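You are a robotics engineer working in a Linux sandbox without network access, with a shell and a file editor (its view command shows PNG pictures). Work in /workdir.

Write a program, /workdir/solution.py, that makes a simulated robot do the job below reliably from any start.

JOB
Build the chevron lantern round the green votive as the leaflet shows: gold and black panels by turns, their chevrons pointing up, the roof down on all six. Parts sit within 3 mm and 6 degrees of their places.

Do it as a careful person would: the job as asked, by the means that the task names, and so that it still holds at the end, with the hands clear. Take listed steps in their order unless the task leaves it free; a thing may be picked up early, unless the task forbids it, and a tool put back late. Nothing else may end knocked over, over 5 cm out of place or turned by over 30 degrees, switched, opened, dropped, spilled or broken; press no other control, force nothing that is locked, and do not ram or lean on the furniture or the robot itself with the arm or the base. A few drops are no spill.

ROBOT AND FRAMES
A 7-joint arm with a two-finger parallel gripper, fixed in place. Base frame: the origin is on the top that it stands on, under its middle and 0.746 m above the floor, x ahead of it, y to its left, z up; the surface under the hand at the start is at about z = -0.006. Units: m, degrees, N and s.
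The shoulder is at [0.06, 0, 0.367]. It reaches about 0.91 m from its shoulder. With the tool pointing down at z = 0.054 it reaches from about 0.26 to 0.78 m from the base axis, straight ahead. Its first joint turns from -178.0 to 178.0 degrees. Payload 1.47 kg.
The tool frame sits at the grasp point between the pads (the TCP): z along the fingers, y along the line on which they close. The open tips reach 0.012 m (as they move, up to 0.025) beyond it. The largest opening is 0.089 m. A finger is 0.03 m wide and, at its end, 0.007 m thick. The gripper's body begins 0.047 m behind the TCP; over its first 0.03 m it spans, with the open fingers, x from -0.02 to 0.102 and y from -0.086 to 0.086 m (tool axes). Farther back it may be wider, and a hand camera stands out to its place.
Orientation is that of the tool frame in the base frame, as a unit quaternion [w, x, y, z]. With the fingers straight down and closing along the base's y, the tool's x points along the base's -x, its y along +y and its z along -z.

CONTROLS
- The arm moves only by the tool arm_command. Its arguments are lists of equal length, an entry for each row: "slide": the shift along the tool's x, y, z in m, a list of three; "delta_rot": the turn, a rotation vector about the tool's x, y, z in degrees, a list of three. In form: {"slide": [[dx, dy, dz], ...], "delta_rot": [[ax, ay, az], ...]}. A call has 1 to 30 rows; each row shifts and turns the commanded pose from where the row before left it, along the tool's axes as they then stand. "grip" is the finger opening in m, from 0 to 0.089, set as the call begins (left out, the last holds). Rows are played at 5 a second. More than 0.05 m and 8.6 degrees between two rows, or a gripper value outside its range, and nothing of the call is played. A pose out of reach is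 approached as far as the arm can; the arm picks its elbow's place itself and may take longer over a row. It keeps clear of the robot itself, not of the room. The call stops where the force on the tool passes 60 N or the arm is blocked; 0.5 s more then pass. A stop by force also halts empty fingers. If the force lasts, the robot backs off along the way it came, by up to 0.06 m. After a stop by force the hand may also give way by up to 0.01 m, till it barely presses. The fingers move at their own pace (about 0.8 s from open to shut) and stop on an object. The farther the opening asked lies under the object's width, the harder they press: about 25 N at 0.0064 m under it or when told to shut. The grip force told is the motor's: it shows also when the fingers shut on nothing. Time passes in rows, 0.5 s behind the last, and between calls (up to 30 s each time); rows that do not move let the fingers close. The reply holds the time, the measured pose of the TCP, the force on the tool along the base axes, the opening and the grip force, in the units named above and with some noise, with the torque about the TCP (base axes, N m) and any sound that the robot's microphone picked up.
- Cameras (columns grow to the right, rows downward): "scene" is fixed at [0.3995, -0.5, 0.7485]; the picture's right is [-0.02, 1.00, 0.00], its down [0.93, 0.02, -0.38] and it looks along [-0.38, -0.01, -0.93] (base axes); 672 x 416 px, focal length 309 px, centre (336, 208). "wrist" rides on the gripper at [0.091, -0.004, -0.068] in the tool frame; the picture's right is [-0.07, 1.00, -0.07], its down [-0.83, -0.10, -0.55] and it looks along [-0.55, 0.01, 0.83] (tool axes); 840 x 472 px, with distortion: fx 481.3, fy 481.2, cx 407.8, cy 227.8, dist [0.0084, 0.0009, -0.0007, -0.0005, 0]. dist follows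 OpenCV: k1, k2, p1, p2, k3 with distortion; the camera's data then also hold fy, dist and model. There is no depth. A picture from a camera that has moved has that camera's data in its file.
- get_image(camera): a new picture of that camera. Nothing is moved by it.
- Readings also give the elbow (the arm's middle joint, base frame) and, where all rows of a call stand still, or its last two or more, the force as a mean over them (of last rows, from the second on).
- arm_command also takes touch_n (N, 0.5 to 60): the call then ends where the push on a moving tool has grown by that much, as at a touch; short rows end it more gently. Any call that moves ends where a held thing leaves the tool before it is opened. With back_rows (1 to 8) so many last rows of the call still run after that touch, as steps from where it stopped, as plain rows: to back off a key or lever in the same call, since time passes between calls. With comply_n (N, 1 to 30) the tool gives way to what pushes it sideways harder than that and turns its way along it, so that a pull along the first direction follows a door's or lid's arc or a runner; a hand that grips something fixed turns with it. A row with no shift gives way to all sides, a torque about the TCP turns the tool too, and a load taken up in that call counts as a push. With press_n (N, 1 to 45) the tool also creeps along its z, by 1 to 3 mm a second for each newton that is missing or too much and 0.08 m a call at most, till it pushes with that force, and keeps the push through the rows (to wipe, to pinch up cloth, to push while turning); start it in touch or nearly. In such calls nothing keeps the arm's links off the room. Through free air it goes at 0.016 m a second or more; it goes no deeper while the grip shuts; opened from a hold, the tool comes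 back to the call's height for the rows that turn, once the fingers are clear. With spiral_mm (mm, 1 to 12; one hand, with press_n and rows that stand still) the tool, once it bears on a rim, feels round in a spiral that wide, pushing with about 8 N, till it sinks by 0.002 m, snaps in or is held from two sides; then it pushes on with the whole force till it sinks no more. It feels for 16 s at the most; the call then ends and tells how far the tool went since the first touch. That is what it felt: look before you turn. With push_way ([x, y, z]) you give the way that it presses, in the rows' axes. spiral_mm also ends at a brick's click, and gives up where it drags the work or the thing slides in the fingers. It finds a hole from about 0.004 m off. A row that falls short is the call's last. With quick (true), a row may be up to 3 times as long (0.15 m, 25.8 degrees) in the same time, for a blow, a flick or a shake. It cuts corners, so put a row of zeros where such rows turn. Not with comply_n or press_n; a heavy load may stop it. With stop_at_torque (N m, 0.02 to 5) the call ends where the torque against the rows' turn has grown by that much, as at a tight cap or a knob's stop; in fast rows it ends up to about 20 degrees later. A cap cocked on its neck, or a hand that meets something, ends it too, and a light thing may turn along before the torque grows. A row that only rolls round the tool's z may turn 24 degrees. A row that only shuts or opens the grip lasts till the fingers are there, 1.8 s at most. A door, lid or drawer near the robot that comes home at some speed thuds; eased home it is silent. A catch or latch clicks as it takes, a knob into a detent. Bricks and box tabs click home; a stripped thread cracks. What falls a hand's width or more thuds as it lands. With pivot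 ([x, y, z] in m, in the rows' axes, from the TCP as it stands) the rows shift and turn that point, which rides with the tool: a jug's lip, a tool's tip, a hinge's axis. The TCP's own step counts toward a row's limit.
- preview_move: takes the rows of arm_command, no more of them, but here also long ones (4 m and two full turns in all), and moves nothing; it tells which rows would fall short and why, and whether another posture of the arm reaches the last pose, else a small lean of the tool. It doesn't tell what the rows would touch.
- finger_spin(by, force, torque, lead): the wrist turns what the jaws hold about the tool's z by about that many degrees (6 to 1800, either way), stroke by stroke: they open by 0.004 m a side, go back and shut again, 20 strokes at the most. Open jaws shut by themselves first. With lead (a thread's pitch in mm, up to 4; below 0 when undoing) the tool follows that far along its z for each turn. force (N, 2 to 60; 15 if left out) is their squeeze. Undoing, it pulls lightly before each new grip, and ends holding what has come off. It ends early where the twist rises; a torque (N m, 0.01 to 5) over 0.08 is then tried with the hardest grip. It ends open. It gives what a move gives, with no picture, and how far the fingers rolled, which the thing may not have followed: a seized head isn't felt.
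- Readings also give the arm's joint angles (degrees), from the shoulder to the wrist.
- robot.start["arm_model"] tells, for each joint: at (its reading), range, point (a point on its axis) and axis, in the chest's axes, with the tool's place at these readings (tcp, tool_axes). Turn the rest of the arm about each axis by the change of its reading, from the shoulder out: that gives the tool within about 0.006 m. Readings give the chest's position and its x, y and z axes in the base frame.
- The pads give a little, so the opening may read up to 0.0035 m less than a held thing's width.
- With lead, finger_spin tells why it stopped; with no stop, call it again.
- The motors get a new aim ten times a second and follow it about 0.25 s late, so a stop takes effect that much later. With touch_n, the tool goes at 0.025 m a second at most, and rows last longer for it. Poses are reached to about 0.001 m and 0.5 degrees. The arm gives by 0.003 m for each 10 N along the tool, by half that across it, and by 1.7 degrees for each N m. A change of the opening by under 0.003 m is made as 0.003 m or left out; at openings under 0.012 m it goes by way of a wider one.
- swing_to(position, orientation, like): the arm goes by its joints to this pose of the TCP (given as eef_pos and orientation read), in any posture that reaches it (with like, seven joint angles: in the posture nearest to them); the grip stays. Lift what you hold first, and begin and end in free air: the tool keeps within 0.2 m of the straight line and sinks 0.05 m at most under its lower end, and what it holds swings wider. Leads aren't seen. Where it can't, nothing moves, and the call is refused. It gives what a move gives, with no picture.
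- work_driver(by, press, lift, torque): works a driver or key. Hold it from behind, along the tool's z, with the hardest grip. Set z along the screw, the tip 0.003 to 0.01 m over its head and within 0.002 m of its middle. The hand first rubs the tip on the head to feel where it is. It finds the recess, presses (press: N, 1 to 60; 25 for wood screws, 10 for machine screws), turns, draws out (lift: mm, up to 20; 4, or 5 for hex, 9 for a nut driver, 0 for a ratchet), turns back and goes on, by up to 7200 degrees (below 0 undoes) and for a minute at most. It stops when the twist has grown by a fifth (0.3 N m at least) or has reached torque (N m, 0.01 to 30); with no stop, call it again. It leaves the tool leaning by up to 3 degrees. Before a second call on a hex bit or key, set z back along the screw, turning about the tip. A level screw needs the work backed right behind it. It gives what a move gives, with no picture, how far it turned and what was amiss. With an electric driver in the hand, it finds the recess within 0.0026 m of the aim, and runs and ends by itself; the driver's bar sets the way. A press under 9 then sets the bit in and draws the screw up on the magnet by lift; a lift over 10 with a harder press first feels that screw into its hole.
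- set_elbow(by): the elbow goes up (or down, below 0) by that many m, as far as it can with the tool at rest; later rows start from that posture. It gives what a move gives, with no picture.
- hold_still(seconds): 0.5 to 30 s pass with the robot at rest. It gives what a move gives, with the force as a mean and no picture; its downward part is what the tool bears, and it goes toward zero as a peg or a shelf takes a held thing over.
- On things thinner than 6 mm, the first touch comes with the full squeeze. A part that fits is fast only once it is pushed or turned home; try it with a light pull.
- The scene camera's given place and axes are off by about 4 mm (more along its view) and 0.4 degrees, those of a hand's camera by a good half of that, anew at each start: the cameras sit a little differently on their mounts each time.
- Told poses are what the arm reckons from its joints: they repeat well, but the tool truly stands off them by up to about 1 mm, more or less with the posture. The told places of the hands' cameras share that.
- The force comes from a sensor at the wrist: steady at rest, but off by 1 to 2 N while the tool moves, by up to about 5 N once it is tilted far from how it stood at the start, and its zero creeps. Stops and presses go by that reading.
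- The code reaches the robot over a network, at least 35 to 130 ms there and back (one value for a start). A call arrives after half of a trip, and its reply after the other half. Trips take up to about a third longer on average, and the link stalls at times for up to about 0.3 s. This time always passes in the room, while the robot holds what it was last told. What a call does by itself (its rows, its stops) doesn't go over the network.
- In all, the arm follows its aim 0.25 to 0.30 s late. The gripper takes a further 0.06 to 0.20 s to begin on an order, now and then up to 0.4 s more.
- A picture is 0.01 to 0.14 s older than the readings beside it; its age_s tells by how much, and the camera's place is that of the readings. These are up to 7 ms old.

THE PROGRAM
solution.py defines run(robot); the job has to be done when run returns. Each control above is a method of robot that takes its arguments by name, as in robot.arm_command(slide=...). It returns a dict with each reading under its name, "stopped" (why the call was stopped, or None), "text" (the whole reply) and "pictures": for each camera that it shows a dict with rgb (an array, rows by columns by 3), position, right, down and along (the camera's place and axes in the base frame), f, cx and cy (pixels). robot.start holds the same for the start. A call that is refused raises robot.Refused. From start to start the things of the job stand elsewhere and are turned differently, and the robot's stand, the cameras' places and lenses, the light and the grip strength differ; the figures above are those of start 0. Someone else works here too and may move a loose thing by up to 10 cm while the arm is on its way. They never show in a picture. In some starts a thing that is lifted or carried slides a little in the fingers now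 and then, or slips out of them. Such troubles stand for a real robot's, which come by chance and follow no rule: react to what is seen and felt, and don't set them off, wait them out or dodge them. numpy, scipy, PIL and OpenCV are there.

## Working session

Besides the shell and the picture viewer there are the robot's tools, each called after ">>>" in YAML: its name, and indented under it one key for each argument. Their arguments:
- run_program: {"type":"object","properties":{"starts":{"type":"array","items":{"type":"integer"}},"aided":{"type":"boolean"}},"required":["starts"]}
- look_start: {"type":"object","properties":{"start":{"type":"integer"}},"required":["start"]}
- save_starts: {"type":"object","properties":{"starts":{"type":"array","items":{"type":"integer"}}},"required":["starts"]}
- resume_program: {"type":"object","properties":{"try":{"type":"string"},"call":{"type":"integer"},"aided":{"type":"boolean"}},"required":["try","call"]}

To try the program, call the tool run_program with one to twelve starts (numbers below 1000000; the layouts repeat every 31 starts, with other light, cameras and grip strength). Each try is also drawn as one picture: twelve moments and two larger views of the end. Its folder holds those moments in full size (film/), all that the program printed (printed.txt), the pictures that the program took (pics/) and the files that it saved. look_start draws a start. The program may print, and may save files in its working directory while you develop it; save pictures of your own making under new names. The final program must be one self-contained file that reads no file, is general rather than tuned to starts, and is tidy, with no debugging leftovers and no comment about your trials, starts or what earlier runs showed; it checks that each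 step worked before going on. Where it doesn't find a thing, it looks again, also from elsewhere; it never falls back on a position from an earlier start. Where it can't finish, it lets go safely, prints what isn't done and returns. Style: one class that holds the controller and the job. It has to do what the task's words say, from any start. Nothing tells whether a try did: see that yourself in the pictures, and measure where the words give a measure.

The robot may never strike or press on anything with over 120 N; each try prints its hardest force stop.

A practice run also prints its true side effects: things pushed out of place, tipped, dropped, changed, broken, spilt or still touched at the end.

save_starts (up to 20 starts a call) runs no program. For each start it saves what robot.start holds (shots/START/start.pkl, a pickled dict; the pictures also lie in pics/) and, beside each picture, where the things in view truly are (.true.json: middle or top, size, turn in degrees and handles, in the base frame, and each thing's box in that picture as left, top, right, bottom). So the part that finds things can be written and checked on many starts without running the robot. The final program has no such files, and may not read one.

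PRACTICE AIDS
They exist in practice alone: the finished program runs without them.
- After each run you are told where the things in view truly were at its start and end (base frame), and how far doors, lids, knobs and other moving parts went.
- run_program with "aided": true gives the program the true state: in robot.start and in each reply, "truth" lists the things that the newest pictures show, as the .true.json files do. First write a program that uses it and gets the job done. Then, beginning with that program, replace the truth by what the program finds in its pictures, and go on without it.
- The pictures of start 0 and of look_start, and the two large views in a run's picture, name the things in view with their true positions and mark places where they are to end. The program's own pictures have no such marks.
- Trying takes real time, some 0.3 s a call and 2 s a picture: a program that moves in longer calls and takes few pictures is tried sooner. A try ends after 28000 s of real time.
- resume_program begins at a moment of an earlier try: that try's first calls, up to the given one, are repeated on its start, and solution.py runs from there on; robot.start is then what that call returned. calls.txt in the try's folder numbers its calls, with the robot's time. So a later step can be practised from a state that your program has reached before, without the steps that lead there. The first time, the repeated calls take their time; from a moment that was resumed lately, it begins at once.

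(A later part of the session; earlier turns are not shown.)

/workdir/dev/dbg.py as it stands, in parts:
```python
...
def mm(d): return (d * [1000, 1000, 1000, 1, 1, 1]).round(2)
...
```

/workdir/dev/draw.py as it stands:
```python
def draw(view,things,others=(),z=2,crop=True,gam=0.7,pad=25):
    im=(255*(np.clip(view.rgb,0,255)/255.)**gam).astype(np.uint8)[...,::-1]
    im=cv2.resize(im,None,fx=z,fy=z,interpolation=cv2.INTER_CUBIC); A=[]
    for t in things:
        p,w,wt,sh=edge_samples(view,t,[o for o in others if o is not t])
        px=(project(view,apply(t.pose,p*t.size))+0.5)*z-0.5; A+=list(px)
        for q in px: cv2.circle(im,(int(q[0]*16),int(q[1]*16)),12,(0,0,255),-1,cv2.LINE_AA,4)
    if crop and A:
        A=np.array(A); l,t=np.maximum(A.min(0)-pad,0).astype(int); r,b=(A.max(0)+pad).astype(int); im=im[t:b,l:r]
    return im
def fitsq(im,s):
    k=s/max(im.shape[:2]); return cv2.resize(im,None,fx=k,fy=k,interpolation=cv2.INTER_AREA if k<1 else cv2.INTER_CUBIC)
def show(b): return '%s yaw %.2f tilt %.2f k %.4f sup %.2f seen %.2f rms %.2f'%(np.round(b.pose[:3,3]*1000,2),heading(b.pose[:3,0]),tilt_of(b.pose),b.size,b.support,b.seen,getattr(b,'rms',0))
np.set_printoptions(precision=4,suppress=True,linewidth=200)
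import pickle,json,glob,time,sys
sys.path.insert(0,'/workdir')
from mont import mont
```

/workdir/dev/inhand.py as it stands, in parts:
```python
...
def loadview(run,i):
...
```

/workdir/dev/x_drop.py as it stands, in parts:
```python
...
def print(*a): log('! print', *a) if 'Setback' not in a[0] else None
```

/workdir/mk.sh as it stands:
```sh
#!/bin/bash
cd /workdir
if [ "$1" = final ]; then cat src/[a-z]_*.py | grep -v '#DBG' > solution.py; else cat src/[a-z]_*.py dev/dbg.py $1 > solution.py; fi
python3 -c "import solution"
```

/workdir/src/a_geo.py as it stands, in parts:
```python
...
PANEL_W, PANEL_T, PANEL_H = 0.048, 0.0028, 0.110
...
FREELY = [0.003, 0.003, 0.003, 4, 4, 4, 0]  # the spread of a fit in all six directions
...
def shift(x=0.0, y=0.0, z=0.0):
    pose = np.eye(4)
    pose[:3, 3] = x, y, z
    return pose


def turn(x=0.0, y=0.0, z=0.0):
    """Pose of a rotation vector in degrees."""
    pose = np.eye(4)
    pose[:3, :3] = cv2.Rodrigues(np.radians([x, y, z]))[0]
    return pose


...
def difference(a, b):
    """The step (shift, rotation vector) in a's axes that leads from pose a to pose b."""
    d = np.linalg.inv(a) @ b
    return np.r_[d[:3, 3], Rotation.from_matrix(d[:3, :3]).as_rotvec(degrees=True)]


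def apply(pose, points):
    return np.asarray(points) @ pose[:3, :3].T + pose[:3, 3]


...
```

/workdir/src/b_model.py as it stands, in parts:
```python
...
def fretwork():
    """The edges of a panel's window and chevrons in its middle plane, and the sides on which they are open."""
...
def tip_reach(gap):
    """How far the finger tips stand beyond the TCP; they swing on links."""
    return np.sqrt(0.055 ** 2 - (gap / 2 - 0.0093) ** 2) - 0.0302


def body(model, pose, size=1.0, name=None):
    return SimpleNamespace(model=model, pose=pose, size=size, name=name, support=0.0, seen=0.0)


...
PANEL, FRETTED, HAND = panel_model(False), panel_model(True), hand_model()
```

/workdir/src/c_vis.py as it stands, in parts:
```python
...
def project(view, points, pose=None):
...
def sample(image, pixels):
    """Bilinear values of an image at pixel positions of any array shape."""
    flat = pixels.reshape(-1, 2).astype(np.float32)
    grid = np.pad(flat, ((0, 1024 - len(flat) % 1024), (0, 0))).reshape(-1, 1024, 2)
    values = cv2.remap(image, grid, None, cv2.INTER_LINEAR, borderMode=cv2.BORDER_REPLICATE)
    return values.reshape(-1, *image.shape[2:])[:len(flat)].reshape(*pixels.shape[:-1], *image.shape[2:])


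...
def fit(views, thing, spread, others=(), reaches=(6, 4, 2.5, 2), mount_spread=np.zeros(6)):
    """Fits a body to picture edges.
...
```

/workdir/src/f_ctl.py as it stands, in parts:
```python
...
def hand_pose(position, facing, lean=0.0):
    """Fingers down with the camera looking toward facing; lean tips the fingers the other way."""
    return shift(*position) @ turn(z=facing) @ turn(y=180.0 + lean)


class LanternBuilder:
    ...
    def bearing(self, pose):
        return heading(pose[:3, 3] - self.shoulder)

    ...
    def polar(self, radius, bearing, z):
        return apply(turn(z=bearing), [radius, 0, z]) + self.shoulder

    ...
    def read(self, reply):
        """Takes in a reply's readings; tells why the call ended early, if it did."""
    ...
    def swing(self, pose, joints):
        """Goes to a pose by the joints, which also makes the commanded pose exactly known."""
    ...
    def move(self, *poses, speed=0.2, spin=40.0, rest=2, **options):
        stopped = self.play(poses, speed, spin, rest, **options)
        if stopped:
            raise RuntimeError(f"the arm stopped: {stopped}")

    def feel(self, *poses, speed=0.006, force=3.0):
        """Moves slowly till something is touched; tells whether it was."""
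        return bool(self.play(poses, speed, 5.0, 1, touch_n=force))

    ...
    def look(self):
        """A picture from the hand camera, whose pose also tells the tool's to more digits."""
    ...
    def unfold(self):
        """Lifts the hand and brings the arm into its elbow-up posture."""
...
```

```bash
cd /workdir && cat dev/common.py dev/calls.py dev/res.sh; grep -n -E "load|grasp|stray|insertion|slid|down at|stand|clasp|touched|^#(9[0-9]|1[0-4][0-9]) " runs/020_start22/log.txt | sed -n 1,70p | cut -c1-200
```

```text
import glob
for f in sorted(glob.glob('/workdir/src/[a-e]_*.py'))+['/workdir/dev/draw.py']: exec(open(f).read())
NAMES={'lantern base':BASE,'lantern roof':ROOF,'green votive':VOTIVE,'panel holder':HOLDER}
def truth(i):
    t=json.load(open(f'shots/{i}/pics/000_scene.true.json'))['things']+json.load(open(f'shots/{i}/pics/000_wrist.true.json'))['things']
    T={x['name']:x for x in t}; r=T['lantern roof']; k=r['size'][0]/0.13856; z=r['foot_top_z'][0]
    return {n:body(m,shift(*T[n]['centre'][:2],z)@turn(z=T[n]['yaw']),k) for n,m in NAMES.items() if n in T}
import pickle,sys,glob
d=sorted(glob.glob('/workdir/runs/'+sys.argv[1]))[-1]
c=pickle.load(open(d+'/rec.pkl','rb'))
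for i,(n,k,o) in list(enumerate(c))[int(sys.argv[2]):int(sys.argv[3])]:
    if n=='get_image': print(i,n); continue
    print(i,n,{a:(b if a!='slide' else len(b)) if a not in('position','like') else [round(x,2) for x in b] for a,b in k.items() if a not in('delta_rot','orientation')}, o if isinstance(o,str) else (o['time'],o['eef_pos'],o['joint angles'],o['force'],o['finger_gap']) if 'eef_pos' in o else '', (o['text'][:int(sys.argv[4])] if len(sys.argv)>4 and not isinstance(o,str) else ''))
#!/bin/bash
# rescue-related log lines
for r in "$@"; do echo "== $r"; awk '/^! setback|^! lost/{on=1} /^pick/{on=0} on' runs/$r/log.txt | grep -E '^!|^stray|^grasp|touched|^clasp|^  load|^stand|^lay|slid|down at|close|^roof sits|Error|REFUSED' | sed -E 's/ k [0-9.]+//; s/ rms [0-9.]+//; s/^(  load|  close|stray|roof sits) \[[^]]*\] yaw [-0-9.]+/\1/; s/^(clasp gap [0-9.]+ want [0-9.]+ \[[^]]*\]).*/\1/; s/^( down at \[[^]]*\]).*/\1/; s/place_panels //' | cut -c1-170; done
45:clasp gap 0.0552 want 0.0556 [-0.5 0.2 0.5] [-0.32 0.21 0.24 0.13 0.07 -0.12] [ 24. 43.8 5. 105.8 -6.5 30.6 4.1]
48:  load [507.3 430.1 86.1] yaw 15.02 tilt 0.27 k 1.0006 sup 0.63 seen 0.49 rms 0.57 [-0.28 -0.15 -5.1 -0.03 0.34 0. ]
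50:votive down at [ 0.24 0.17 -1. -0.02 -0.23 -0.01]
63:clasp gap 0.0028 want 0.0028 [0. 0.5 0.3] [-0.45 -0.09 -0.31 -0.2 -0.19 -0.14] [ 52. 34.4 16.8 113.6 -16.8 34.5 59.7]
67: slid -0.1 [0. 0.2 0.3]
68: down at [0.65 0.35 0.18 0.21 0.21 0.15] [0. 0.5 0.5] [ 36.8 49.7 14.6 85.2 -15.1 47.5 18.8]
81:clasp gap 0.0028 want 0.0028 [0.1 0.1 0.2] [ 0.23 0.04 -0.32 0.02 -0.04 -0.24] [ 57.4 27.8 17.2 125.4 -16.5 28.9 67. ]
85: slid 5.0 [-0.2 0.4 1. ]
86: down at [-0.24 0.52 -0.28 0.11 0.02 -0.15] [-0.1 0.5 1.1] [ 37.4 39.4 5.1 101.6 -4.9 39.1 67.5]
99:clasp gap 0.0028 want 0.0028 [-0.2 0.3 0.4] [-0.02 -0.29 0.14 -0.02 0.19 0.11] [ 44. 23.7 14.2 131.9 -13.5 25.5 49.2]
119:stray [289.6 382.2 19.8] yaw 24.78 tilt 102.65 k 1.0006 sup 0.88 seen 0.99 rms 0.57 middle [0.3122 0.3335 0.0077] TRUE g err [-0.8 -0.5 0.7] tilt 103
120:grasp edge lean 53 twist 64 then 50 cost 1.50 [-0. 0.019 0.067]
124:clasp gap 0.0476 want 0.0480 [0. 0. 0.9] [ 0.25 -0.26 -0.01 -0.19 0.08 -0.11] [ 54.1 43.2 -23.5 132. 97.6 67.2 -169.6]
125:#92 wrist
127:  load [288.4 383.5 94.6] yaw 25.03 tilt 99.94 k 1.0006 sup 0.87 seen 0.64 rms 0.67 [-0.13 -0.56 -1.67 -2.66 0.15 -0.44]
128:stand (np.float64(1.5993672291750012), ('holder', 3), 180)
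129:#95 wrist
131:  load [291.2 390.3 52.3] yaw -161.77 tilt 1.26 k 1.0006 sup 0.88 seen 0.65 rms 0.65 [ 0.15 -0.49 0.06 1.08 -0.11 -2.02]
133: slid 1.8 [-0.1 0.1 1. ]
134: down at [ 1.49 -0.04 14.09 -0.26 3.83 0.15] [0.1 0.4 1.3] [ 39.4 26.7 3.8 137.6 98.2 42.4 15.8]
135:! insertion failed ('holder', 3) [ 1.61 -0.03 0.89 -0.26 3.83 0.15]
136:#103 wrist
138:  load [291.9 390.6 50.6] yaw -160.99 tilt 1.56 k 1.0006 sup 0.86 seen 0.68 rms 0.67 [-0.16 1.21 -2.47 1.35 0.35 -1.24]
140: slid -0.4 [-0.2 0.5 1.3]
141: down at [ 1.39 -0.18 13.25 -0.06 3.99 0.28] [0.1 0.6 1.3] [ 37.8 27.2 4.3 137.5 97.3 43.8 15. ]
142:! insertion failed ('holder', 3) [ 1.36 -0.18 -2.13 -0.06 3.99 0.28]
143:#111 wrist
145:  load [290.1 390.1 52.9] yaw -155.88 tilt 0.73 k 1.0006 sup 0.93 seen 0.68 rms 0.68 [-0.15 -0.56 -0.08 -0.66 -0.28 4.59]
147: slid -0.5 [0. 0.3 1.1]
148: down at [ 0.95 1.25 -0.89 -0.33 0.17 -0.15] [-0.3 0.2 1.1] [ 37. 29.7 5.2 136.8 101. 42.8 16.9]
149:#119 wrist
153:#121 wrist
158:#123 wrist
161:clasp gap 0.0028 want 0.0028 [0.1 0.3 0.4] [-0. 0.03 -0.36 0.03 0.21 -0.22] [ 51.7 22.4 7. 133.2 -6.7 24.4 46. ]
162:#127 wrist
165: slid 5.4 [0. 0.6 0.8]
166: down at [ 0.29 -0.32 -0.16 -0.1 -0.08 -0.05] [0.1 0.4 0.7] [ 34.2 54.3 10.5 74.8 -10.6 51.6 -50.9]
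167:#135 wrist
171:#137 wrist
176:#139 wrist
179:clasp gap 0.0028 want 0.0028 [0. 0.4 0.3] [ 0.26 0.31 0.43 -0.05 0.26 0.02] [ 59.8 27.2 4.1 124.7 -4.2 28.1 49. ]
180:#143 wrist
183: slid 2.9 [0. 0.5 0.8]
184: down at [ 1.01 0.41 -0.17 0.18 -0.11 -0.03] [-0.2 0.9 1.1] [ 39.8 40.9 7.6 99.7 -7.4 39.8 -46.5]
197:clasp gap 0.0028 want 0.0028 [0. 0.5 0.2] [0.07 0.7 0.45 0.22 0.08 0.02] [ 64.8 20.8 6.1 136.2 -5.4 23. 57.4]
217:stray [157.7 362.3 -7.4] yaw -61.17 tilt 88.70 k 1.0006 sup 0.79 seen 0.94 rms 0.54 middle [ 0.1095 0.3358 -0.0062] TRUE b err [ 1.5 -1.2 -0.2] tilt 90
218:! no grasp
243:stray [157.7 362.6 -6.6] yaw -61.00 tilt 89.62 k 1.0006 sup 0.78 seen 1.00 rms 0.57 middle [ 0.1096 0.3359 -0.0062] TRUE b err [ 1.6 -1.1 -0.2] tilt 90
244:! no grasp
269:stray [157.8 362.5 -6.7] yaw -60.97 tilt 89.48 k 1.0006 sup 0.80 seen 1.00 rms 0.55 middle [ 0.1097 0.3358 -0.0062] TRUE b err [ 1.7 -1.2 -0.2] tilt 90
270:! no grasp
279:clasp gap 0.0028 want 0.0028 [-0.1 0. 0.6] [ 0.14 -0.48 -0.1 -0.12 -0.04 0.08] [ 36.2 18.1 27.3 144. -22.9 21.6 65.9]
283: slid -0.7 [-0.1 0.5 0.9]
284: down at [ 0.91 -0.13 -0.07 0. 0.02 0.14] [-0.3 0.2 1.1] [ 24. 48.9 19.7 88.4 -20.8 46.3 14.2]
307:stray [157.8 362.6 -6.8] yaw -61.05 tilt 89.58 k 1.0006 sup 0.78 seen 1.00 rms 0.56 middle [ 0.1097 0.336 -0.0064] TRUE b err [ 1.7 -1. -0.4] tilt 90
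308:grasp edge lean 5 twist -50 then 95 cost 0.43 [0. 0.02 0.035]
312:  touched 2.0 short [0.2 0.3 0.9]
313:clasp gap 0.0476 want 0.0480 [-0.1 0.2 0.5] [ 0.13 0.03 -0.1 -0. 0.09 0.05] [ 59.2 28.9 13.3 146.4 -17.3 9.7 59.4]
316:  load [155. 360.2 65.5] yaw -61.48 tilt 88.17 k 1.0006 sup 0.83 seen 0.84 rms 0.41 [ 0.42 -2.59 3.2 -1.38 -0.42 -0.16]
317:stand None
339:stray [395. 309.8 -7.1] yaw -46.25 tilt 89.51 k 1.0006 sup 0.78 seen 1.00 rms 0.58 middle [ 0.3553 0.2717 -0.0066] TRUE b err [ 0.3 -0.3 -0.6] tilt 90
340:grasp edge lean 45 twist 1 then 45 cost 1.28 [0. 0.023 0.069]
344:  touched 3.3 short [ 0.1 -0.4 1.4]
345:clasp gap 0.0476 want 0.0480 [-0.2 -0.4 0.8] [ 0.17 -0.22 0.21 0.18 0.04 -0.07] [ 64. 62.5 -18.4 153.6 -3.7 -78.4 19.9]
348:  load [395.5 309.8 68.1] yaw -46.68 tilt 87.93 k 1.0006 sup 0.81 seen 0.72 rms 0.62 [-0.03 0.75 -0.65 -1.5 -0.35 0.86]
349:stand (np.float64(1.455113942186511), ('holder', 3), 180)
352:  load [288.8 383.6 47.5] yaw -167.61 tilt 1.48 k 1.0006 sup 0.89 seen 0.77 rms 0.65 [-0.67 2.2 -4.45 1.1 0.97 -5.8 ]
354: slid 1.2 [ 0.1 -0.3 1.8]
355: down at [ 0.82 -0.12 12.92 -0.03 3.43 0.01] [1.4 0.1 1.7] [-19.2 64.5 64.7 120.9 144.8 -18.1 -58.4]
356:! insertion failed ('holder', 3) [ 0.89 -0.11 -0.9 -0.03 3.43 0.01]
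```

```bash
cd /workdir && python3 - <<'E'
import pickle
c=pickle.load(open('runs/020_start22/rec.pkl','rb'))
for t in c[92][2]['truth']: print(t)
E
```

```text
{'name': 'green votive', 'centre': [0.509, 0.432, 0.034], 'size': [0.056, 0.056, 0.064], 'yaw': 125.0, 'tilt': 0, 'foot_top_z': [0.002, 0.065]}
{'name': 'gold chevron panel', 'centre': [0.312, 0.334, 0.082], 'size': [0.048, 0.003, 0.109], 'yaw': 25.0, 'tilt': 103, 'foot_top_z': [0.068, 0.096]}
{'name': 'black chevron panel', 'centre': [0.217, 0.367, 0.053], 'size': [0.048, 0.003, 0.109], 'yaw': 20.0, 'tilt': 3, 'foot_top_z': [-0.001, 0.108]}
{'name': 'gold chevron panel', 'centre': [0.479, 0.47, 0.053], 'size': [0.048, 0.003, 0.109], 'yaw': 38.0, 'tilt': 1, 'foot_top_z': [-0.001, 0.108]}
{'name': 'black chevron panel', 'centre': [0.198, 0.418, 0.053], 'size': [0.048, 0.003, 0.109], 'yaw': 20.0, 'tilt': 3, 'foot_top_z': [-0.001, 0.108]}
{'name': 'gold chevron panel', 'centre': [0.49, 0.389, 0.053], 'size': [0.048, 0.003, 0.109], 'yaw': -22.0, 'tilt': 0, 'foot_top_z': [-0.001, 0.108]}
{'name': 'black chevron panel', 'centre': [0.272, 0.445, 0.053], 'size': [0.048, 0.003, 0.109], 'yaw': 20.0, 'tilt': 3, 'foot_top_z': [-0.001, 0.108]}
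{'name': 'lantern roof', 'centre': [0.68, 0.457, 0.024], 'size': [0.138, 0.119, 0.062], 'yaw': 109.0, 'tilt': 0, 'foot_top_z': [-0.007, 0.054]}
{'name': 'panel holder', 'centre': [0.236, 0.429, 0.004], 'size': [0.149, 0.149, 0.022], 'yaw': 20.0, 'tilt': 0, 'foot_top_z': [-0.007, 0.015]}
{'name': 'lantern base', 'centre': [0.508, 0.432, 0.003], 'size': [0.142, 0.123, 0.021], 'yaw': 38.0, 'tilt': 0, 'foot_top_z': [-0.007, 0.014]}
{'name': 'pump head', 'centre': [0.054, 0.266, 0.004], 'size': [0.027, 0.056, 0.023], 'yaw': -33.0, 'tilt': 0, 'foot_top_z': [-0.007, 0.016]}
{'name': 'pump stem', 'centre': [0.045, 0.384, 0.075], 'size': [0.023, 0.023, 0.152], 'yaw': 14.0, 'tilt': 1, 'foot_top_z': [-0.001, 0.151]}
{'name': 'pump holder', 'centre': [0.013, 0.375, 0.023], 'size': [0.121, 0.061, 0.061], 'yaw': 14.0, 'tilt': 0, 'foot_top_z': [-0.007, 0.054]}
{'name': 'pump stem', 'centre': [-0.02, 0.368, 0.075], 'size': [0.023, 0.023, 0.152], 'yaw': 14.0, 'tilt': 1, 'foot_top_z': [-0.001, 0.151]}
{'name': 'lantern leaflet', 'centre': [0.373, 0.671, 0.118], 'size': [0.397, 0.182, 0.251], 'yaw': 14.0, 'tilt': 0, 'foot_top_z': [-0.007, 0.243]}
{'name': 'pump head', 'centre': [-0.009, 0.249, 0.004], 'size': [0.027, 0.056, 0.023], 'yaw': 22.0, 'tilt': 0, 'foot_top_z': [-0.007, 0.016]}
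```

```bash
cd /workdir && cat > dev/inhand2.py <<'E'
exec(open('dev/inhand.py').read().split("if __name__")[0])
np.set_printoptions(suppress=True,precision=2,linewidth=200)
def rect(v,p,k,S=6):
    x,z=np.meshgrid(np.arange(-28,28.01,1/S)/1000,np.arange(114,-4,-1/S)/1000)
    eye=apply(np.linalg.inv(p),v.pose[:3,3])
    im=sample(v.rgb,project(v,apply(p,np.stack([x,0*x+np.sign(eye[1])*PANEL_T/2,z],-1)*k)))
    im=np.ascontiguousarray((255*(im/255)**0.7).astype(np.uint8)[...,::-1])
    for e in [*fretwork()[0],*PANEL.edges]:
        for q in np.linspace(e[0],e[1],7)*1000: cv2.circle(im,(int(round((q[0]+28)*S)),int(round((114-q[2])*S))),1,(0,0,255),-1)
    return im
if __name__=='__main__':
  ims=[]
  for run,i,a,z in [('020_start22',i,50,0.048) for i in (92,95,103,111)]:
    v,k,tool=loadview(run,i)
    G=[tool@shift(-0.015,0,0.022)@turn(y=s*a)@turn(x=180)@turn(z=90)@shift(z=-z*k+d) for s in (1,-1) for d in np.arange(-0.03,0.03,0.003)]
    F=[fit([v],body(FRETTED,g,k),FREELY,(),(14,9,6,4,2.5,2)) for g in G]
    f=max(F,key=lambda f:f.support*min(1,2*f.seen)); f=fit([v],f,FREELY)
    g=np.linalg.inv(tool)@f.pose
    print(i,f.support,f.rms,g[:3,3]*1000,Rotation.from_matrix(g[:3,:3]).as_euler('YXZ',degrees=True))
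    ims.append(rect(v,f.pose,k))
  cv2.imwrite('tmp/p.png',np.hstack(ims))
E
python3 dev/inhand2.py
```

```text
92 0.7860812948977886 0.6645153504423149 [28.82 -0.14 46.93] [-133.2    -0.44  -90.58]
95 0.741596260259026 0.7099679775517226 [34.51 -0.92 59.86] [-135.34   -0.99  -87.58]
103 0.7917927165638166 0.7038934520137992 [37.94 -1.12 60.93] [-135.25   -0.73  -91.37]
111 0.7824332073628902 0.7038769632889136 [37.76 -0.87 61.02] [-136.33   -1.39  -91.79]
```

View /workdir/tmp/p.png

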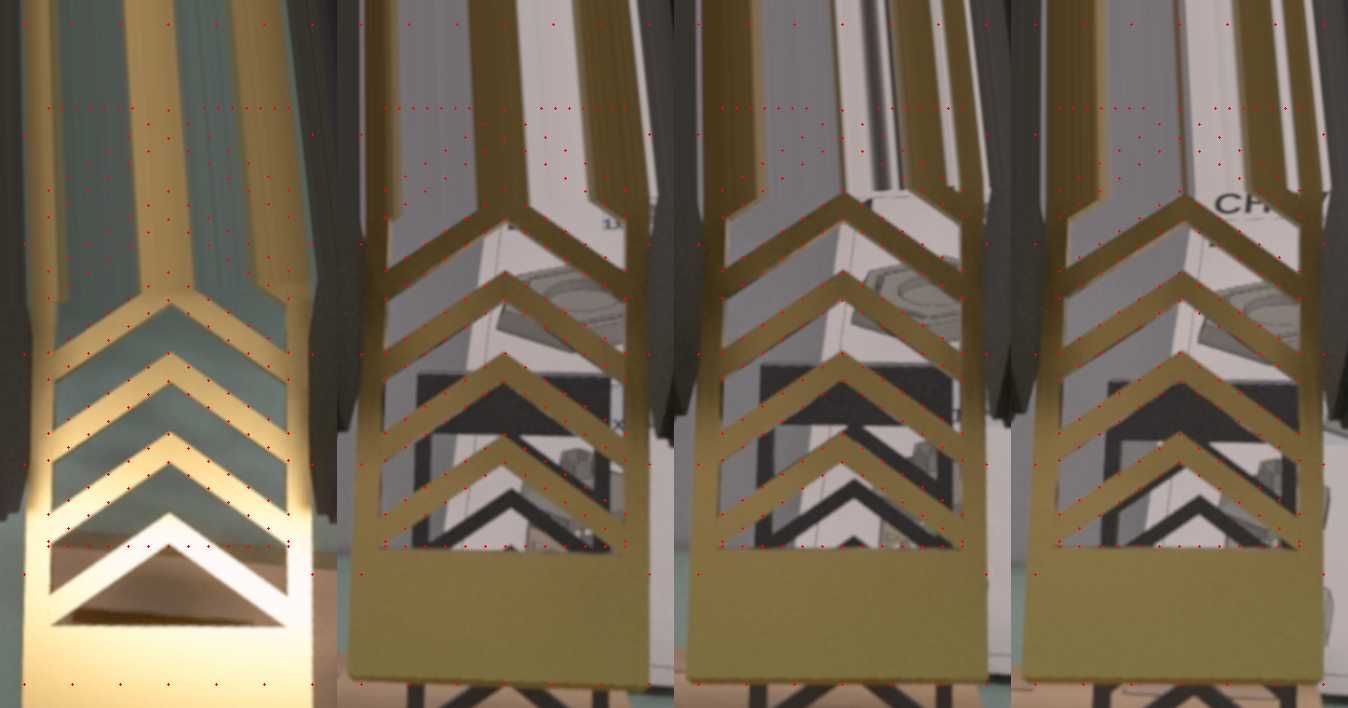

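```bash
cd /workdir && cat > dev/x_tip.py <<'E'
def build(b):
    b.unfold()
    p=np.array(b.robot.start['eef_pos']); br=b.bearing(shift(*p))
    for lean,gap in [(0,g) for g in (0.089,0.075,0.064,0.058,0.052,0.048,0.04,0.02,0.0)]+[(l,0.052) for l in (5,15,30,45,55,-15,-25)]:
        h=hand_pose(b.polar(0.45,br,-0.006),br+180,lean)@shift(np.sign(lean)*-0.015,0,-tip_reach(gap))
        b.move(shift(z=0.012)@h,grip=gap); b.swing(b.aim,b.joints)
        t=b.feel(shift(z=-0.008)@h,speed=0.005,force=2.5)
        z1=b.tool[2,3]; f=b.force
        b.look()
        print(lean,gap,'gap %.4f'%b.gap,t,'above model %.2f %.2f'%((z1-h[2,3])*1000,(b.tool[2,3]-h[2,3])*1000),f,mm(difference(h,b.tool))[3:])
        b.move(shift(z=0.02)@h)
LanternBuilder.build=build
E
./mk.sh dev/x_tip.py; python3 - <<'E'
import json
for f in ('scene','wrist'):
  for t in json.load(open(f'/workdir/shots/0/pics/000_{f}.true.json'))['things']: print(t['name'],t['centre'],t['size'],t['foot_top_z'])
E
```

```text
green votive [0.17, -0.257, 0.028] [0.06, 0.06, 0.069] [-0.006, 0.063]
gold chevron panel [0.35, -0.455, 0.06] [0.052, 0.003, 0.118] [0.001, 0.119]
black chevron panel [0.416, -0.535, 0.06] [0.052, 0.003, 0.118] [0.001, 0.119]
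gold chevron panel [0.334, -0.512, 0.06] [0.052, 0.003, 0.118] [0.001, 0.119]
black chevron panel [0.4, -0.592, 0.06] [0.052, 0.003, 0.118] [0.001, 0.119]
gold chevron panel [0.432, -0.478, 0.06] [0.052, 0.003, 0.118] [0.001, 0.119]
black chevron panel [0.318, -0.569, 0.06] [0.052, 0.003, 0.118] [0.001, 0.119]
lantern roof [-0.086, -0.379, 0.027] [0.149, 0.129, 0.067] [-0.006, 0.061]
lantern base [0.207, -0.43, 0.005] [0.154, 0.133, 0.023] [-0.006, 0.017]
lantern leaflet [0.052, -0.7, 0.12] [0.399, 0.183, 0.252] [-0.006, 0.246]
panel holder [0.376, -0.521, 0.006] [0.161, 0.161, 0.024] [-0.006, 0.018]
green votive [0.17, -0.257, 0.028] [0.06, 0.06, 0.069] [-0.006, 0.063]
gold chevron panel [0.35, -0.455, 0.06] [0.052, 0.003, 0.118] [0.001, 0.119]
black chevron panel [0.416, -0.535, 0.06] [0.052, 0.003, 0.118] [0.001, 0.119]
gold chevron panel [0.334, -0.512, 0.06] [0.052, 0.003, 0.118] [0.001, 0.119]
black chevron panel [0.4, -0.592, 0.06] [0.052, 0.003, 0.118] [0.001, 0.119]
gold chevron panel [0.432, -0.478, 0.06] [0.052, 0.003, 0.118] [0.001, 0.119]
black chevron panel [0.318, -0.569, 0.06] [0.052, 0.003, 0.118] [0.001, 0.119]
lantern roof [-0.086, -0.379, 0.027] [0.149, 0.129, 0.067] [-0.006, 0.061]
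lantern base [0.207, -0.43, 0.005] [0.154, 0.133, 0.023] [-0.006, 0.017]
lantern leaflet [0.052, -0.7, 0.12] [0.399, 0.183, 0.252] [-0.006, 0.246]
panel holder [0.376, -0.521, 0.006] [0.161, 0.161, 0.024] [-0.006, 0.018]
```

```bash
cd /workdir && sed -i "s/p=np.array(b.robot.start\['eef_pos'\])/p=np.array([0.055,-0.47,0])/; s/polar(0.45/polar(0.47/" dev/x_tip.py && ./mk.sh dev/x_tip.py
```

```text
(no output)
```

>>> run_program:
  starts: [0]
  aided: true

```text
start 0: the program ran to its end; ended at 106 s after 82 calls; force stops 0; side effects: none; picture: runs/021_start0/film.png
truly, at the start (base frame, m): green votive middle [0.17, -0.257, 0.028], turned 17.0 degrees; gold chevron panel middle [0.35, -0.455, 0.06], turned 164.0 degrees; black chevron panel middle [0.416, -0.535, 0.06], turned 164.0 degrees; gold chevron panel middle [0.334, -0.512, 0.06], turned 164.0 degrees; black chevron panel middle [0.4, -0.592, 0.06], turned 164.0 degrees; gold chevron panel middle [0.432, -0.478, 0.06], turned 164.0 degrees; black chevron panel middle [0.318, -0.569, 0.06], turned 164.0 degrees; lantern roof middle [-0.086, -0.379, 0.027], turned 25.0 degrees; lantern base middle [0.207, -0.43, 0.005], turned 140.0 degrees; lantern leaflet middle [0.052, -0.7, 0.12], turned 142.0 degrees; panel holder middle [0.376, -0.521, 0.006], turned 164.0 degrees
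truly, at the end (base frame, m): green votive middle [0.17, -0.257, 0.028], turned 17.0 degrees; gold chevron panel middle [0.35, -0.455, 0.06], turned 164.0 degrees; black chevron panel middle [0.416, -0.535, 0.06], turned 164.0 degrees; gold chevron panel middle [0.334, -0.512, 0.06], turned 164.0 degrees; black chevron panel middle [0.4, -0.592, 0.06], turned 164.0 degrees; gold chevron panel middle [0.432, -0.478, 0.06], turned 164.0 degrees; black chevron panel middle [0.318, -0.569, 0.06], turned 164.0 degrees; lantern roof middle [-0.086, -0.379, 0.027], turned 25.0 degrees; lantern base middle [0.207, -0.43, 0.005], turned 140.0 degrees; lantern leaflet middle [0.048, -0.708, 0.12], turned 143.0 degrees; panel holder middle [0.376, -0.521, 0.006], turned 164.0 degrees
0 0.089 gap 0.0889 True above model 0.54 0.27 [-0.1  0.4  0.1] [-0.03 -0.04 -0.15]
0 0.075 gap 0.0749 True above model 0.78 0.60 [0.  0.3 0.3] [-0.05 -0.03 -0.16]
0 0.064 gap 0.0640 True above model 0.50 0.45 [0.1 0.1 0.5] [-0.04 -0.05 -0.14]
0 0.058 gap 0.0580 True above model 0.65 0.59 [-0.3  0.1  0.2] [-0.07 -0.04 -0.12]
0 0.052 gap 0.0520 True above model 0.70 0.51 [ 0.  -0.2  0.4] [-0.07 -0.02 -0.12]
0 0.048 gap 0.0481 True above model 0.60 0.62 [-0.2  0.   0.5] [-0.06 -0.03 -0.12]
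0 0.04 gap 0.0400 True above model 0.75 0.72 [ 0.  -0.1  0.2] [-0.08  0.   -0.13]
0 0.02 gap 0.0200 True above model 0.80 0.51 [-0.3  0.1  0.6] [-0.08 -0.02 -0.13]
0 0.0 gap 0.0000 True above model 0.69 0.48 [-0.3 -0.1  0.5] [-0.09 -0.   -0.13]
5 0.052 gap 0.0520 True above model 3.19 3.09 [0.2 0.1 0.2] [ 0.05 -0.06 -0.12]
15 0.052 gap 0.0520 True above model 8.44 8.41 [ 0.  -0.1  0.4] [-0.08 -0.07 -0.22]
30 0.052 gap 0.0520 True above model 15.57 15.53 [-0.2  0.3  1.1] [ 0.05  0.16 -0.05]
45 0.052 gap 0.0507 True above model 21.61 21.48 [ 1.1 -0.4  1.6] [ 0.19  0.52 -0.11]
55 0.052 gap 0.0476 True above model 25.05 25.29 [ 0.4 -1.1  1.9] [ 0.17  0.89 -0.09]
-15 0.052 gap 0.0515 True above model 8.74 8.35 [0.2 0.  0.5] [ 0.08  0.05 -0.05]
-25 0.052 gap 0.0515 True above model 13.52 13.21 [0.3 0.9 0.7] [-0.21  0.1  -0.09]
```

```bash
cd /workdir && grep -E "^#|load|grasp|stray|insertion|slid|down at|stand|clasp|touched|^!|lay" runs/020_start25/log.txt | awk '/^#/{n=$1; next} {print n, $0}' | sed -E 's/ k [0-9.]+//; s/ rms [0-9.]+//' | cut -c1-190 | sed -n 8,75p
```

```text
#54   touched 1.8 short [0.2 0.4 1. ]
#54 clasp gap 0.0445 want 0.0448 [0.1 0.4 0.3] [ 0.33 -0.05 -0.37 0.09 0.15 -0.08] [34.6 69.6 9.1 61.3 15.6 75.8 37.8]
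#54 ! lost 119.7 [0.4387 0.4347 0.0453] stopped in row 5: the held thing left the tool; the commanded pose is now the measured one
#54 ! setback t120 place_panels a part slipped out of the fingers
#71 stray [367.6 441.2 -4.9] yaw 84.52 tilt 90.06 sup 0.85 seen 1.00 middle [ 0.4187 0.4363 -0.0049] TRUE g err [-2.3 0.3 1.1] tilt 90
#71 grasp edge lean 35 twist -54 then 55 cost 1.01 [-0. 0.024 0.071]
#73   touched 0.7 short [ 0. -0.3 1. ]
#73 clasp gap 0.0445 want 0.0448 [0. 0.3 0.4] [-0.21 -0.44 -0.39 -0.13 0.14 0.3 ] [32.8 69.1 11.4 62.9 14.1 74.4 37.9]
#80   load [361. 441.2 69. ] yaw 84.52 tilt 91.18 sup 0.76 seen 0.96 [ 0.29 -0.49 -6.38 1.03 -0.01 -0.46]
#80 stand (np.float64(1.5578108607184744), ('base', 4), 180)
#82   load [552.8 321.2 45.1] yaw 114.54 tilt 1.01 sup 0.74 seen 0.96 [-0.41 -1.48 -6.52 -0.93 0.13 -0.21]
#82 ! insertion failed ('base', 4) [-2.86 0.08 -5.63 0.05 4.84 -0.16]
#87   load [553.8 320.9 52.1] yaw 114.64 tilt 0.30 sup 0.71 seen 0.97 [ 0.04 -0.1 0.17 -0.08 -0.02 0. ]
#87 ! insertion failed ('base', 4) [-3.59 -0.02 -6.04 -0.06 4.93 0.02]
#92   load [554.1 321.9 52.1] yaw 114.80 tilt 0.09 sup 0.70 seen 0.97 [-0.04 -0.04 -0.03 -0.01 0.01 0.04]
#92 ! insertion failed ('base', 4) [-4.38 1.05 -6.03 0.03 4.88 0.21]
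#97   load [554.1 321.9 51.6] yaw 115.02 tilt 0.23 sup 0.71 seen 0.96 [-0.02 0.05 -0. 0.05 0.01 0.04]
#97 ! insertion failed ('base', 4) [-4.82 -1.01 -6.1 0.04 4.94 -0.2 ]
#102   load [554. 321.6 52.7] yaw 114.85 tilt 0.23 sup 0.70 seen 0.96 [ 0.03 -0.05 0.03 -0.02 -0.01 -0. ]
#102 ! insertion failed ('base', 4) [-6.64 2.01 -5.82 -0.31 4.9 0.13]
#107   load [554.3 322. 52.1] yaw 115.05 tilt 0.09 sup 0.70 seen 0.96 [ 0.01 0. -0.01 0.02 -0.01 0.07]
#107 ! insertion failed ('base', 4) [-7.12 -2.48 -6.1 -0.09 5.1 -0.01]
#107 ! setback t241 place_panels a panel does not go into its slot
#107 ! lost 248.0 [0.4397 0.4341 0.0607] None
#125 stray [594.5 346. -5.7] yaw 177.24 tilt 90.64 sup 0.80 seen 0.88 middle [ 0.597 0.3972 -0.0063] TRUE g err [-0. -1.8 -0.3] tilt 90
#125 grasp edge lean 4 twist -128 then 95 cost 0.85 [0. 0.02 0.033]
#127   touched 1.9 short [-0.7 0.4 1. ]
#127 clasp gap 0.0000 want 0.0448 [0.7 0.3 4. ] [-0.64 -2.14 -2.75 0.13 -0.13 -0.04] [ 43. 62.4 -12.1 74.7 21.4 42.9 114.6]
#127 ! setback t292 place_panels the fingers missed a part
#143 stray [587.1 346.7 -4.3] yaw 177.85 tilt 90.78 sup 0.86 seen 1.00 middle [ 0.589 0.398 -0.005] TRUE g err [ 0. -1. 1.] tilt 90
#143 grasp edge lean 11 twist -127 then 80 cost 0.92 [0. 0.021 0.025]
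#145   touched 1.2 short [-1.1 0.2 0.5]
#145 clasp gap 0.0000 want 0.0448 [-0.5 0.3 3.6] [-0.15 -0.51 -2.41 -0.08 -0.13 0.02] [ 49.6 66.9 -18.6 66.4 10.2 54.8 126.9]
#145 ! setback t334 place_panels the fingers missed a part
#161 stray [616.3 348. -4.6] yaw 4.02 tilt 90.48 sup 0.85 seen 0.96 middle [ 0.6127 0.3991 -0.005 ] TRUE g err [-0.3 -0.9 1. ] tilt 90
#161 grasp edge lean 2 twist -122 then 90 cost 0.76 [-0. -0.019 0.049]
#163   touched 1.6 short [-0.6 0.1 0.5]
#163 clasp gap 0.0000 want 0.0448 [-1.1 0.2 4.2] [-0.77 -0.47 -2.22 0.06 -0.15 -0.16] [ 45. 68.5 -14.7 63.4 16.6 48.7 114.6]
#163 ! setback t377 place_panels the fingers missed a part
#179 stray [640.4 351.4 -4.7] yaw -168.84 tilt 90.26 sup 0.86 seen 0.91 middle [ 0.6304 0.4017 -0.0049] TRUE g err [ 0.4 -1.3 1.1] tilt 90
#179 grasp edge lean 15 twist 68 then 105 cost 0.59 [-0. 0.022 0.029]
#181   touched 1.4 short [-0.7 0.5 0.9]
#181 clasp gap 0.0000 want 0.0448 [-0.2 1.1 3.1] [ 0.5 0.48 -1.46 -0.11 -0.12 -0. ] [ 17.3 66.2 19.1 72. -6.2 36.7 -72.4]
#181 ! setback t420 place_panels the fingers missed a part
#181 ! print Not done: setting the panels, putting on the roof
```

```bash
cd /workdir && python3 dev/calls.py 020_start22 252 300 | cut -c1-230; python3 dev/calls.py 020_start22 1 4 | cut -c1-260; python3 - <<'E'
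import pickle
s=pickle.load(open('/workdir/shots/0/start.pkl','rb'));print(s['arm_model']['range'])
E
```

```text
252 get_image
253 arm_command {'slide': 20, 'grip': 0.089} (563.9, [0.3397, 0.3401, 0.29], [29.0, -3.4, 21.4, 126.8, 1.2, 56.3, -52.8], [0.3, 0.0, 0.5], 0.0888) 
254 get_image
255 arm_command {'slide': 17, 'grip': np.float64(0.058027425412575814)} (570.3, [0.3298, 0.2472, 0.0376], [65.0, 60.2, -19.4, 158.5, -4.2, -80.9, 19.9], [0.0, -0.2, 0.8], 0.058) 
256 get_image
257 arm_command {'slide': 18, 'touch_n': 3.0} (574.1, [0.3437, 0.26, 0.0185], [63.9, 62.8, -18.6, 153.2, -4.0, -78.4, 19.9], [0.1, -0.4, 1.4], 0.058) 
258 arm_command {'slide': 1} (574.9, [0.3422, 0.2592, 0.0198], [63.9, 62.7, -18.5, 153.6, -3.9, -78.6, 19.9], [0.0, -0.3, 0.7], 0.058) 
259 arm_command {'slide': 2, 'grip': 0.0} (577.0, [0.3424, 0.2599, 0.0199], [64.0, 62.5, -18.4, 153.6, -3.7, -78.4, 19.9], [-0.2, -0.4, 0.8], 0.0476) 
260 arm_command {'slide': 5} (578.6, [0.3421, 0.2593, 0.045], [64.4, 56.4, -19.9, 157.6, -5.4, -76.5, 19.1], [-0.1, -0.3, 0.3], 0.0476) 
261 arm_command {'slide': 6} (580.4, [0.3426, 0.2596, 0.0947], [65.8, 42.5, -23.5, 164.7, -8.5, -69.9, 16.7], [0.0, -0.1, 0.2], 0.0476) 
262 swing_to {'position': [0.34, 0.26, 0.09], 'like': [65.8, 42.5, -23.5, 164.7, -8.5, -69.9, 16.7]} (581.3, [0.3426, 0.2596, 0.0945], [64.5, 42.1, -22.3, 164.7, -8.1, -69.6, 15.6], [0.1, -0.1, 0.5], 0.0476) 
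263 get_image
264 arm_command {'slide': 29} (590.0, [0.2945, 0.3627, 0.1259], [-20.9, 56.8, 67.3, 123.5, 152.4, -17.4, -54.7], [0.1, -0.1, 0.7], 0.0476) 
265 get_image
266 arm_command {'slide': 3} (593.1, [0.2957, 0.365, 0.1271], [-21.7, 59.8, 68.9, 122.6, 148.6, -19.3, -58.7], [0.1, 0.0, 0.4], 0.0476) 
267 arm_command {'slide': 28, 'touch_n': 2.5} (598.9, [0.296, 0.3654, 0.09], [-19.0, 63.8, 64.5, 121.1, 144.6, -17.0, -59.1], [0.1, -0.3, 1.8], 0.0476) 
268 arm_command {'slide': 8} (601.1, [0.2898, 0.3637, 0.0913], [-19.3, 62.8, 64.6, 122.6, 144.8, -16.0, -58.7], [0.1, -0.2, 0.5], 0.0476) 
269 arm_command {'slide': 24, 'touch_n': 4} (602.7, [0.2925, 0.364, 0.0899], [-19.2, 64.5, 64.7, 120.9, 144.8, -18.1, -58.4], [1.4, 0.1, 1.7], 0.0476) 
270 arm_command {'slide': 4} (604.1, [0.2917, 0.3636, 0.1142], [-20.9, 62.4, 68.1, 121.8, 146.1, -20.2, -57.1], [0.1, -0.2, 0.5], 0.0476) 
271 swing_to {'position': [0.29, 0.36, 0.11], 'like': [-20.9, 62.4, 68.1, 121.8, 146.1, -20.2, -57.1]} (605.0, [0.2919, 0.3637, 0.1141], [-20.8, 61.8, 68.0, 122.2, 146.0, -19.6, -57.0], [-0.1, 0.0, 0.4], 0.0476) 
272 arm_command {'slide': 3} (606.3, [0.2979, 0.3657, 0.131], [-21.1, 64.3, 70.5, 118.2, 147.4, -26.1, -56.3], [0.1, 0.0, 0.6], 0.0476) 
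273 get_image
274 arm_command {'slide': 3} (609.4, [0.2951, 0.3638, 0.1271], [-21.6, 55.7, 68.7, 125.6, 147.4, -15.4, -53.1], [0.0, -0.1, 0.7], 0.0476) 
275 arm_command {'slide': 28, 'touch_n': 2.5} (615.4, [0.2955, 0.3646, 0.0892], [-18.0, 59.0, 63.2, 124.5, 143.6, -11.8, -52.8], [0.0, -0.1, 1.4], 0.0476) 
276 arm_command {'slide': 9} (617.9, [0.289, 0.3616, 0.0904], [-18.5, 57.7, 63.3, 126.3, 143.9, -10.6, -52.5], [0.9, 0.3, 1.2], 0.0476) 
277 arm_command {'slide': 24, 'touch_n': 4} (619.4, [0.2904, 0.3622, 0.0874], [-18.1, 59.7, 63.4, 124.4, 143.6, -13.1, -52.1], [0.4, 0.2, 0.3], 0.0476) 
278 arm_command {'slide': 4} (620.9, [0.2904, 0.3622, 0.113], [-20.6, 58.2, 67.4, 125.0, 144.9, -15.9, -50.9], [0.2, -0.1, 0.7], 0.0476) 
279 swing_to {'position': [0.29, 0.36, 0.11], 'like': [-20.6, 58.2, 67.4, 125.0, 144.9, -15.9, -50.9]} (621.7, [0.2902, 0.3621, 0.1127], [-20.4, 57.6, 67.2, 125.4, 144.9, -15.3, -50.8], [0.1, -0.1, 0.7], 0.0476) 
280 arm_command {'slide': 3} (623.0, [0.2964, 0.3643, 0.1314], [-21.3, 59.9, 70.4, 121.8, 146.0, -22.0, -50.0], [0.0, 0.0, 0.5], 0.0476) 
281 get_image
282 arm_command {'slide': 2} (626.0, [0.2955, 0.362, 0.1274], [-22.6, 58.3, 70.3, 125.1, 143.7, -17.8, -51.6], [-0.1, 0.1, 0.8], 0.0476) 
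283 arm_command {'slide': 28, 'touch_n': 2.5} (632.0, [0.2959, 0.3623, 0.0889], [-19.7, 61.7, 64.9, 124.1, 139.8, -14.1, -51.6], [-0.2, -0.2, 1.7], 0.0476) 
284 arm_command {'slide': 10} (634.6, [0.288, 0.3596, 0.091], [-20.1, 59.9, 64.9, 126.5, 140.2, -12.3, -51.1], [2.5, 0.7, 2.9], 0.0476) 
285 arm_command {'slide': 24, 'touch_n': 4} (636.4, [0.2893, 0.3611, 0.0891], [-19.7, 62.7, 65.4, 124.0, 140.0, -15.7, -50.5], [1.8, 0.3, 2.8], 0.0476) 
286 arm_command {'slide': 4} (637.8, [0.2894, 0.3602, 0.1126], [-21.7, 61.6, 69.2, 124.3, 141.1, -18.9, -49.7], [0.2, -0.2, 0.6], 0.0476) 
287 swing_to {'position': [0.29, 0.36, 0.11], 'like': [-21.7, 61.6, 69.2, 124.3, 141.1, -18.9, -49.7]} (638.7, [0.2891, 0.36, 0.1127], [-22.0, 60.6, 69.0, 125.3, 140.8, -17.4, -49.7], [0.3, 0.2, 0.7], 0.0476) 
288 arm_command {'slide': 3} (640.0, [0.2956, 0.3635, 0.1312], [-22.8, 64.0, 73.3, 121.9, 139.3, -24.6, -45.4], [0.0, 0.2, 0.5], 0.0476) 
289 get_image
290 arm_command {'slide': 2} (643.2, [0.292, 0.361, 0.1275], [-23.5, 57.3, 71.7, 127.8, 138.1, -16.0, -44.0], [0.0, -0.1, 0.6], 0.0476) 
291 arm_command {'slide': 28, 'touch_n': 2.5} (649.1, [0.2919, 0.3614, 0.0887], [-19.6, 59.7, 65.5, 127.0, 134.4, -11.9, -43.6], [0.0, 0.0, 1.6], 0.0476) 
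292 arm_command {'slide': 10} (651.8, [0.2842, 0.3586, 0.0904], [-20.0, 57.9, 65.5, 129.1, 134.8, -10.0, -43.1], [1.8, 0.9, 2.1], 0.0476) 
293 arm_command {'slide': 24, 'touch_n': 4} (653.4, [0.2849, 0.3591, 0.0885], [-20.2, 60.5, 66.0, 127.4, 134.5, -12.8, -42.8], [0.9, -0.1, 3.0], 0.0476) 
294 arm_command {'slide': 4} (654.9, [0.2852, 0.3589, 0.1127], [-22.4, 59.7, 70.2, 127.5, 135.9, -16.5, -41.7], [0.1, 0.1, 0.4], 0.0476) 
295 swing_to {'position': [0.28, 0.36, 0.11], 'like': [-22.4, 59.7, 70.2, 127.5, 135.9, -16.5, -41.7]} (655.8, [0.2844, 0.3591, 0.1128], [-22.4, 58.3, 70.0, 128.6, 135.7, -14.7, -41.6], [0.2, 0.0, 0.6], 0.0476) 
296 arm_command {'slide': 10} (658.4, [0.2924, 0.3601, 0.1304], [-24.2, 64.4, 74.9, 124.4, 134.2, -24.2, -39.5], [0.2, -0.2, 0.7], 0.0476) 
297 get_image
298 arm_command {'slide': 2} (661.6, [0.2931, 0.3565, 0.1263], [-26.1, 59.6, 73.5, 129.6, 132.5, -16.0, -38.9], [0.3, 0.0, 0.8], 0.0476) 
299 arm_command {'slide': 28, 'touch_n': 2.5} (667.2, [0.2929, 0.3567, 0.0908], [-22.6, 61.3, 67.5, 128.8, 129.1, -12.1, -38.6], [0.3, -0.2, 0.5], 0.0476) 
1 arm_command {'slide': 6} (1.9, [0.441, 0.1775, 0.39], [-5.1, -12.8, 27.2, 118.5, 6.1, 73.0, -160.1], [-0.1, 0.2, 0.2], 0.0888) 
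2 swing_to {'position': [0.44, 0.18, 0.39], 'like': [25.06, -11.31, -0.0, 118.61, -0.0, 72.7, 0.01]} (5.8, [0.4405, 0.1779, 0.3901], [23.4, -11.4, 1.6, 118.7, 0.2, 72.6, 0.2], [-0.2, -0.1, 0.1], 0.0888) 
3 arm_command {'slide': 9} (8.7, [0.5296, 0.3478, 0.3394], [28.7, 5.5, 7.9, 118.3, -1.5, 30.3, 1.2], [-0.1, -0.2, 0.3], 0.0888) 
[[-175.0, 175.0], [-116.0, 118.0], [-175.0, 175.0], [-3.0, 181.0], [-175.0, 175.0], [-95.0, 178.0], [-175.0, 175.0]]
```

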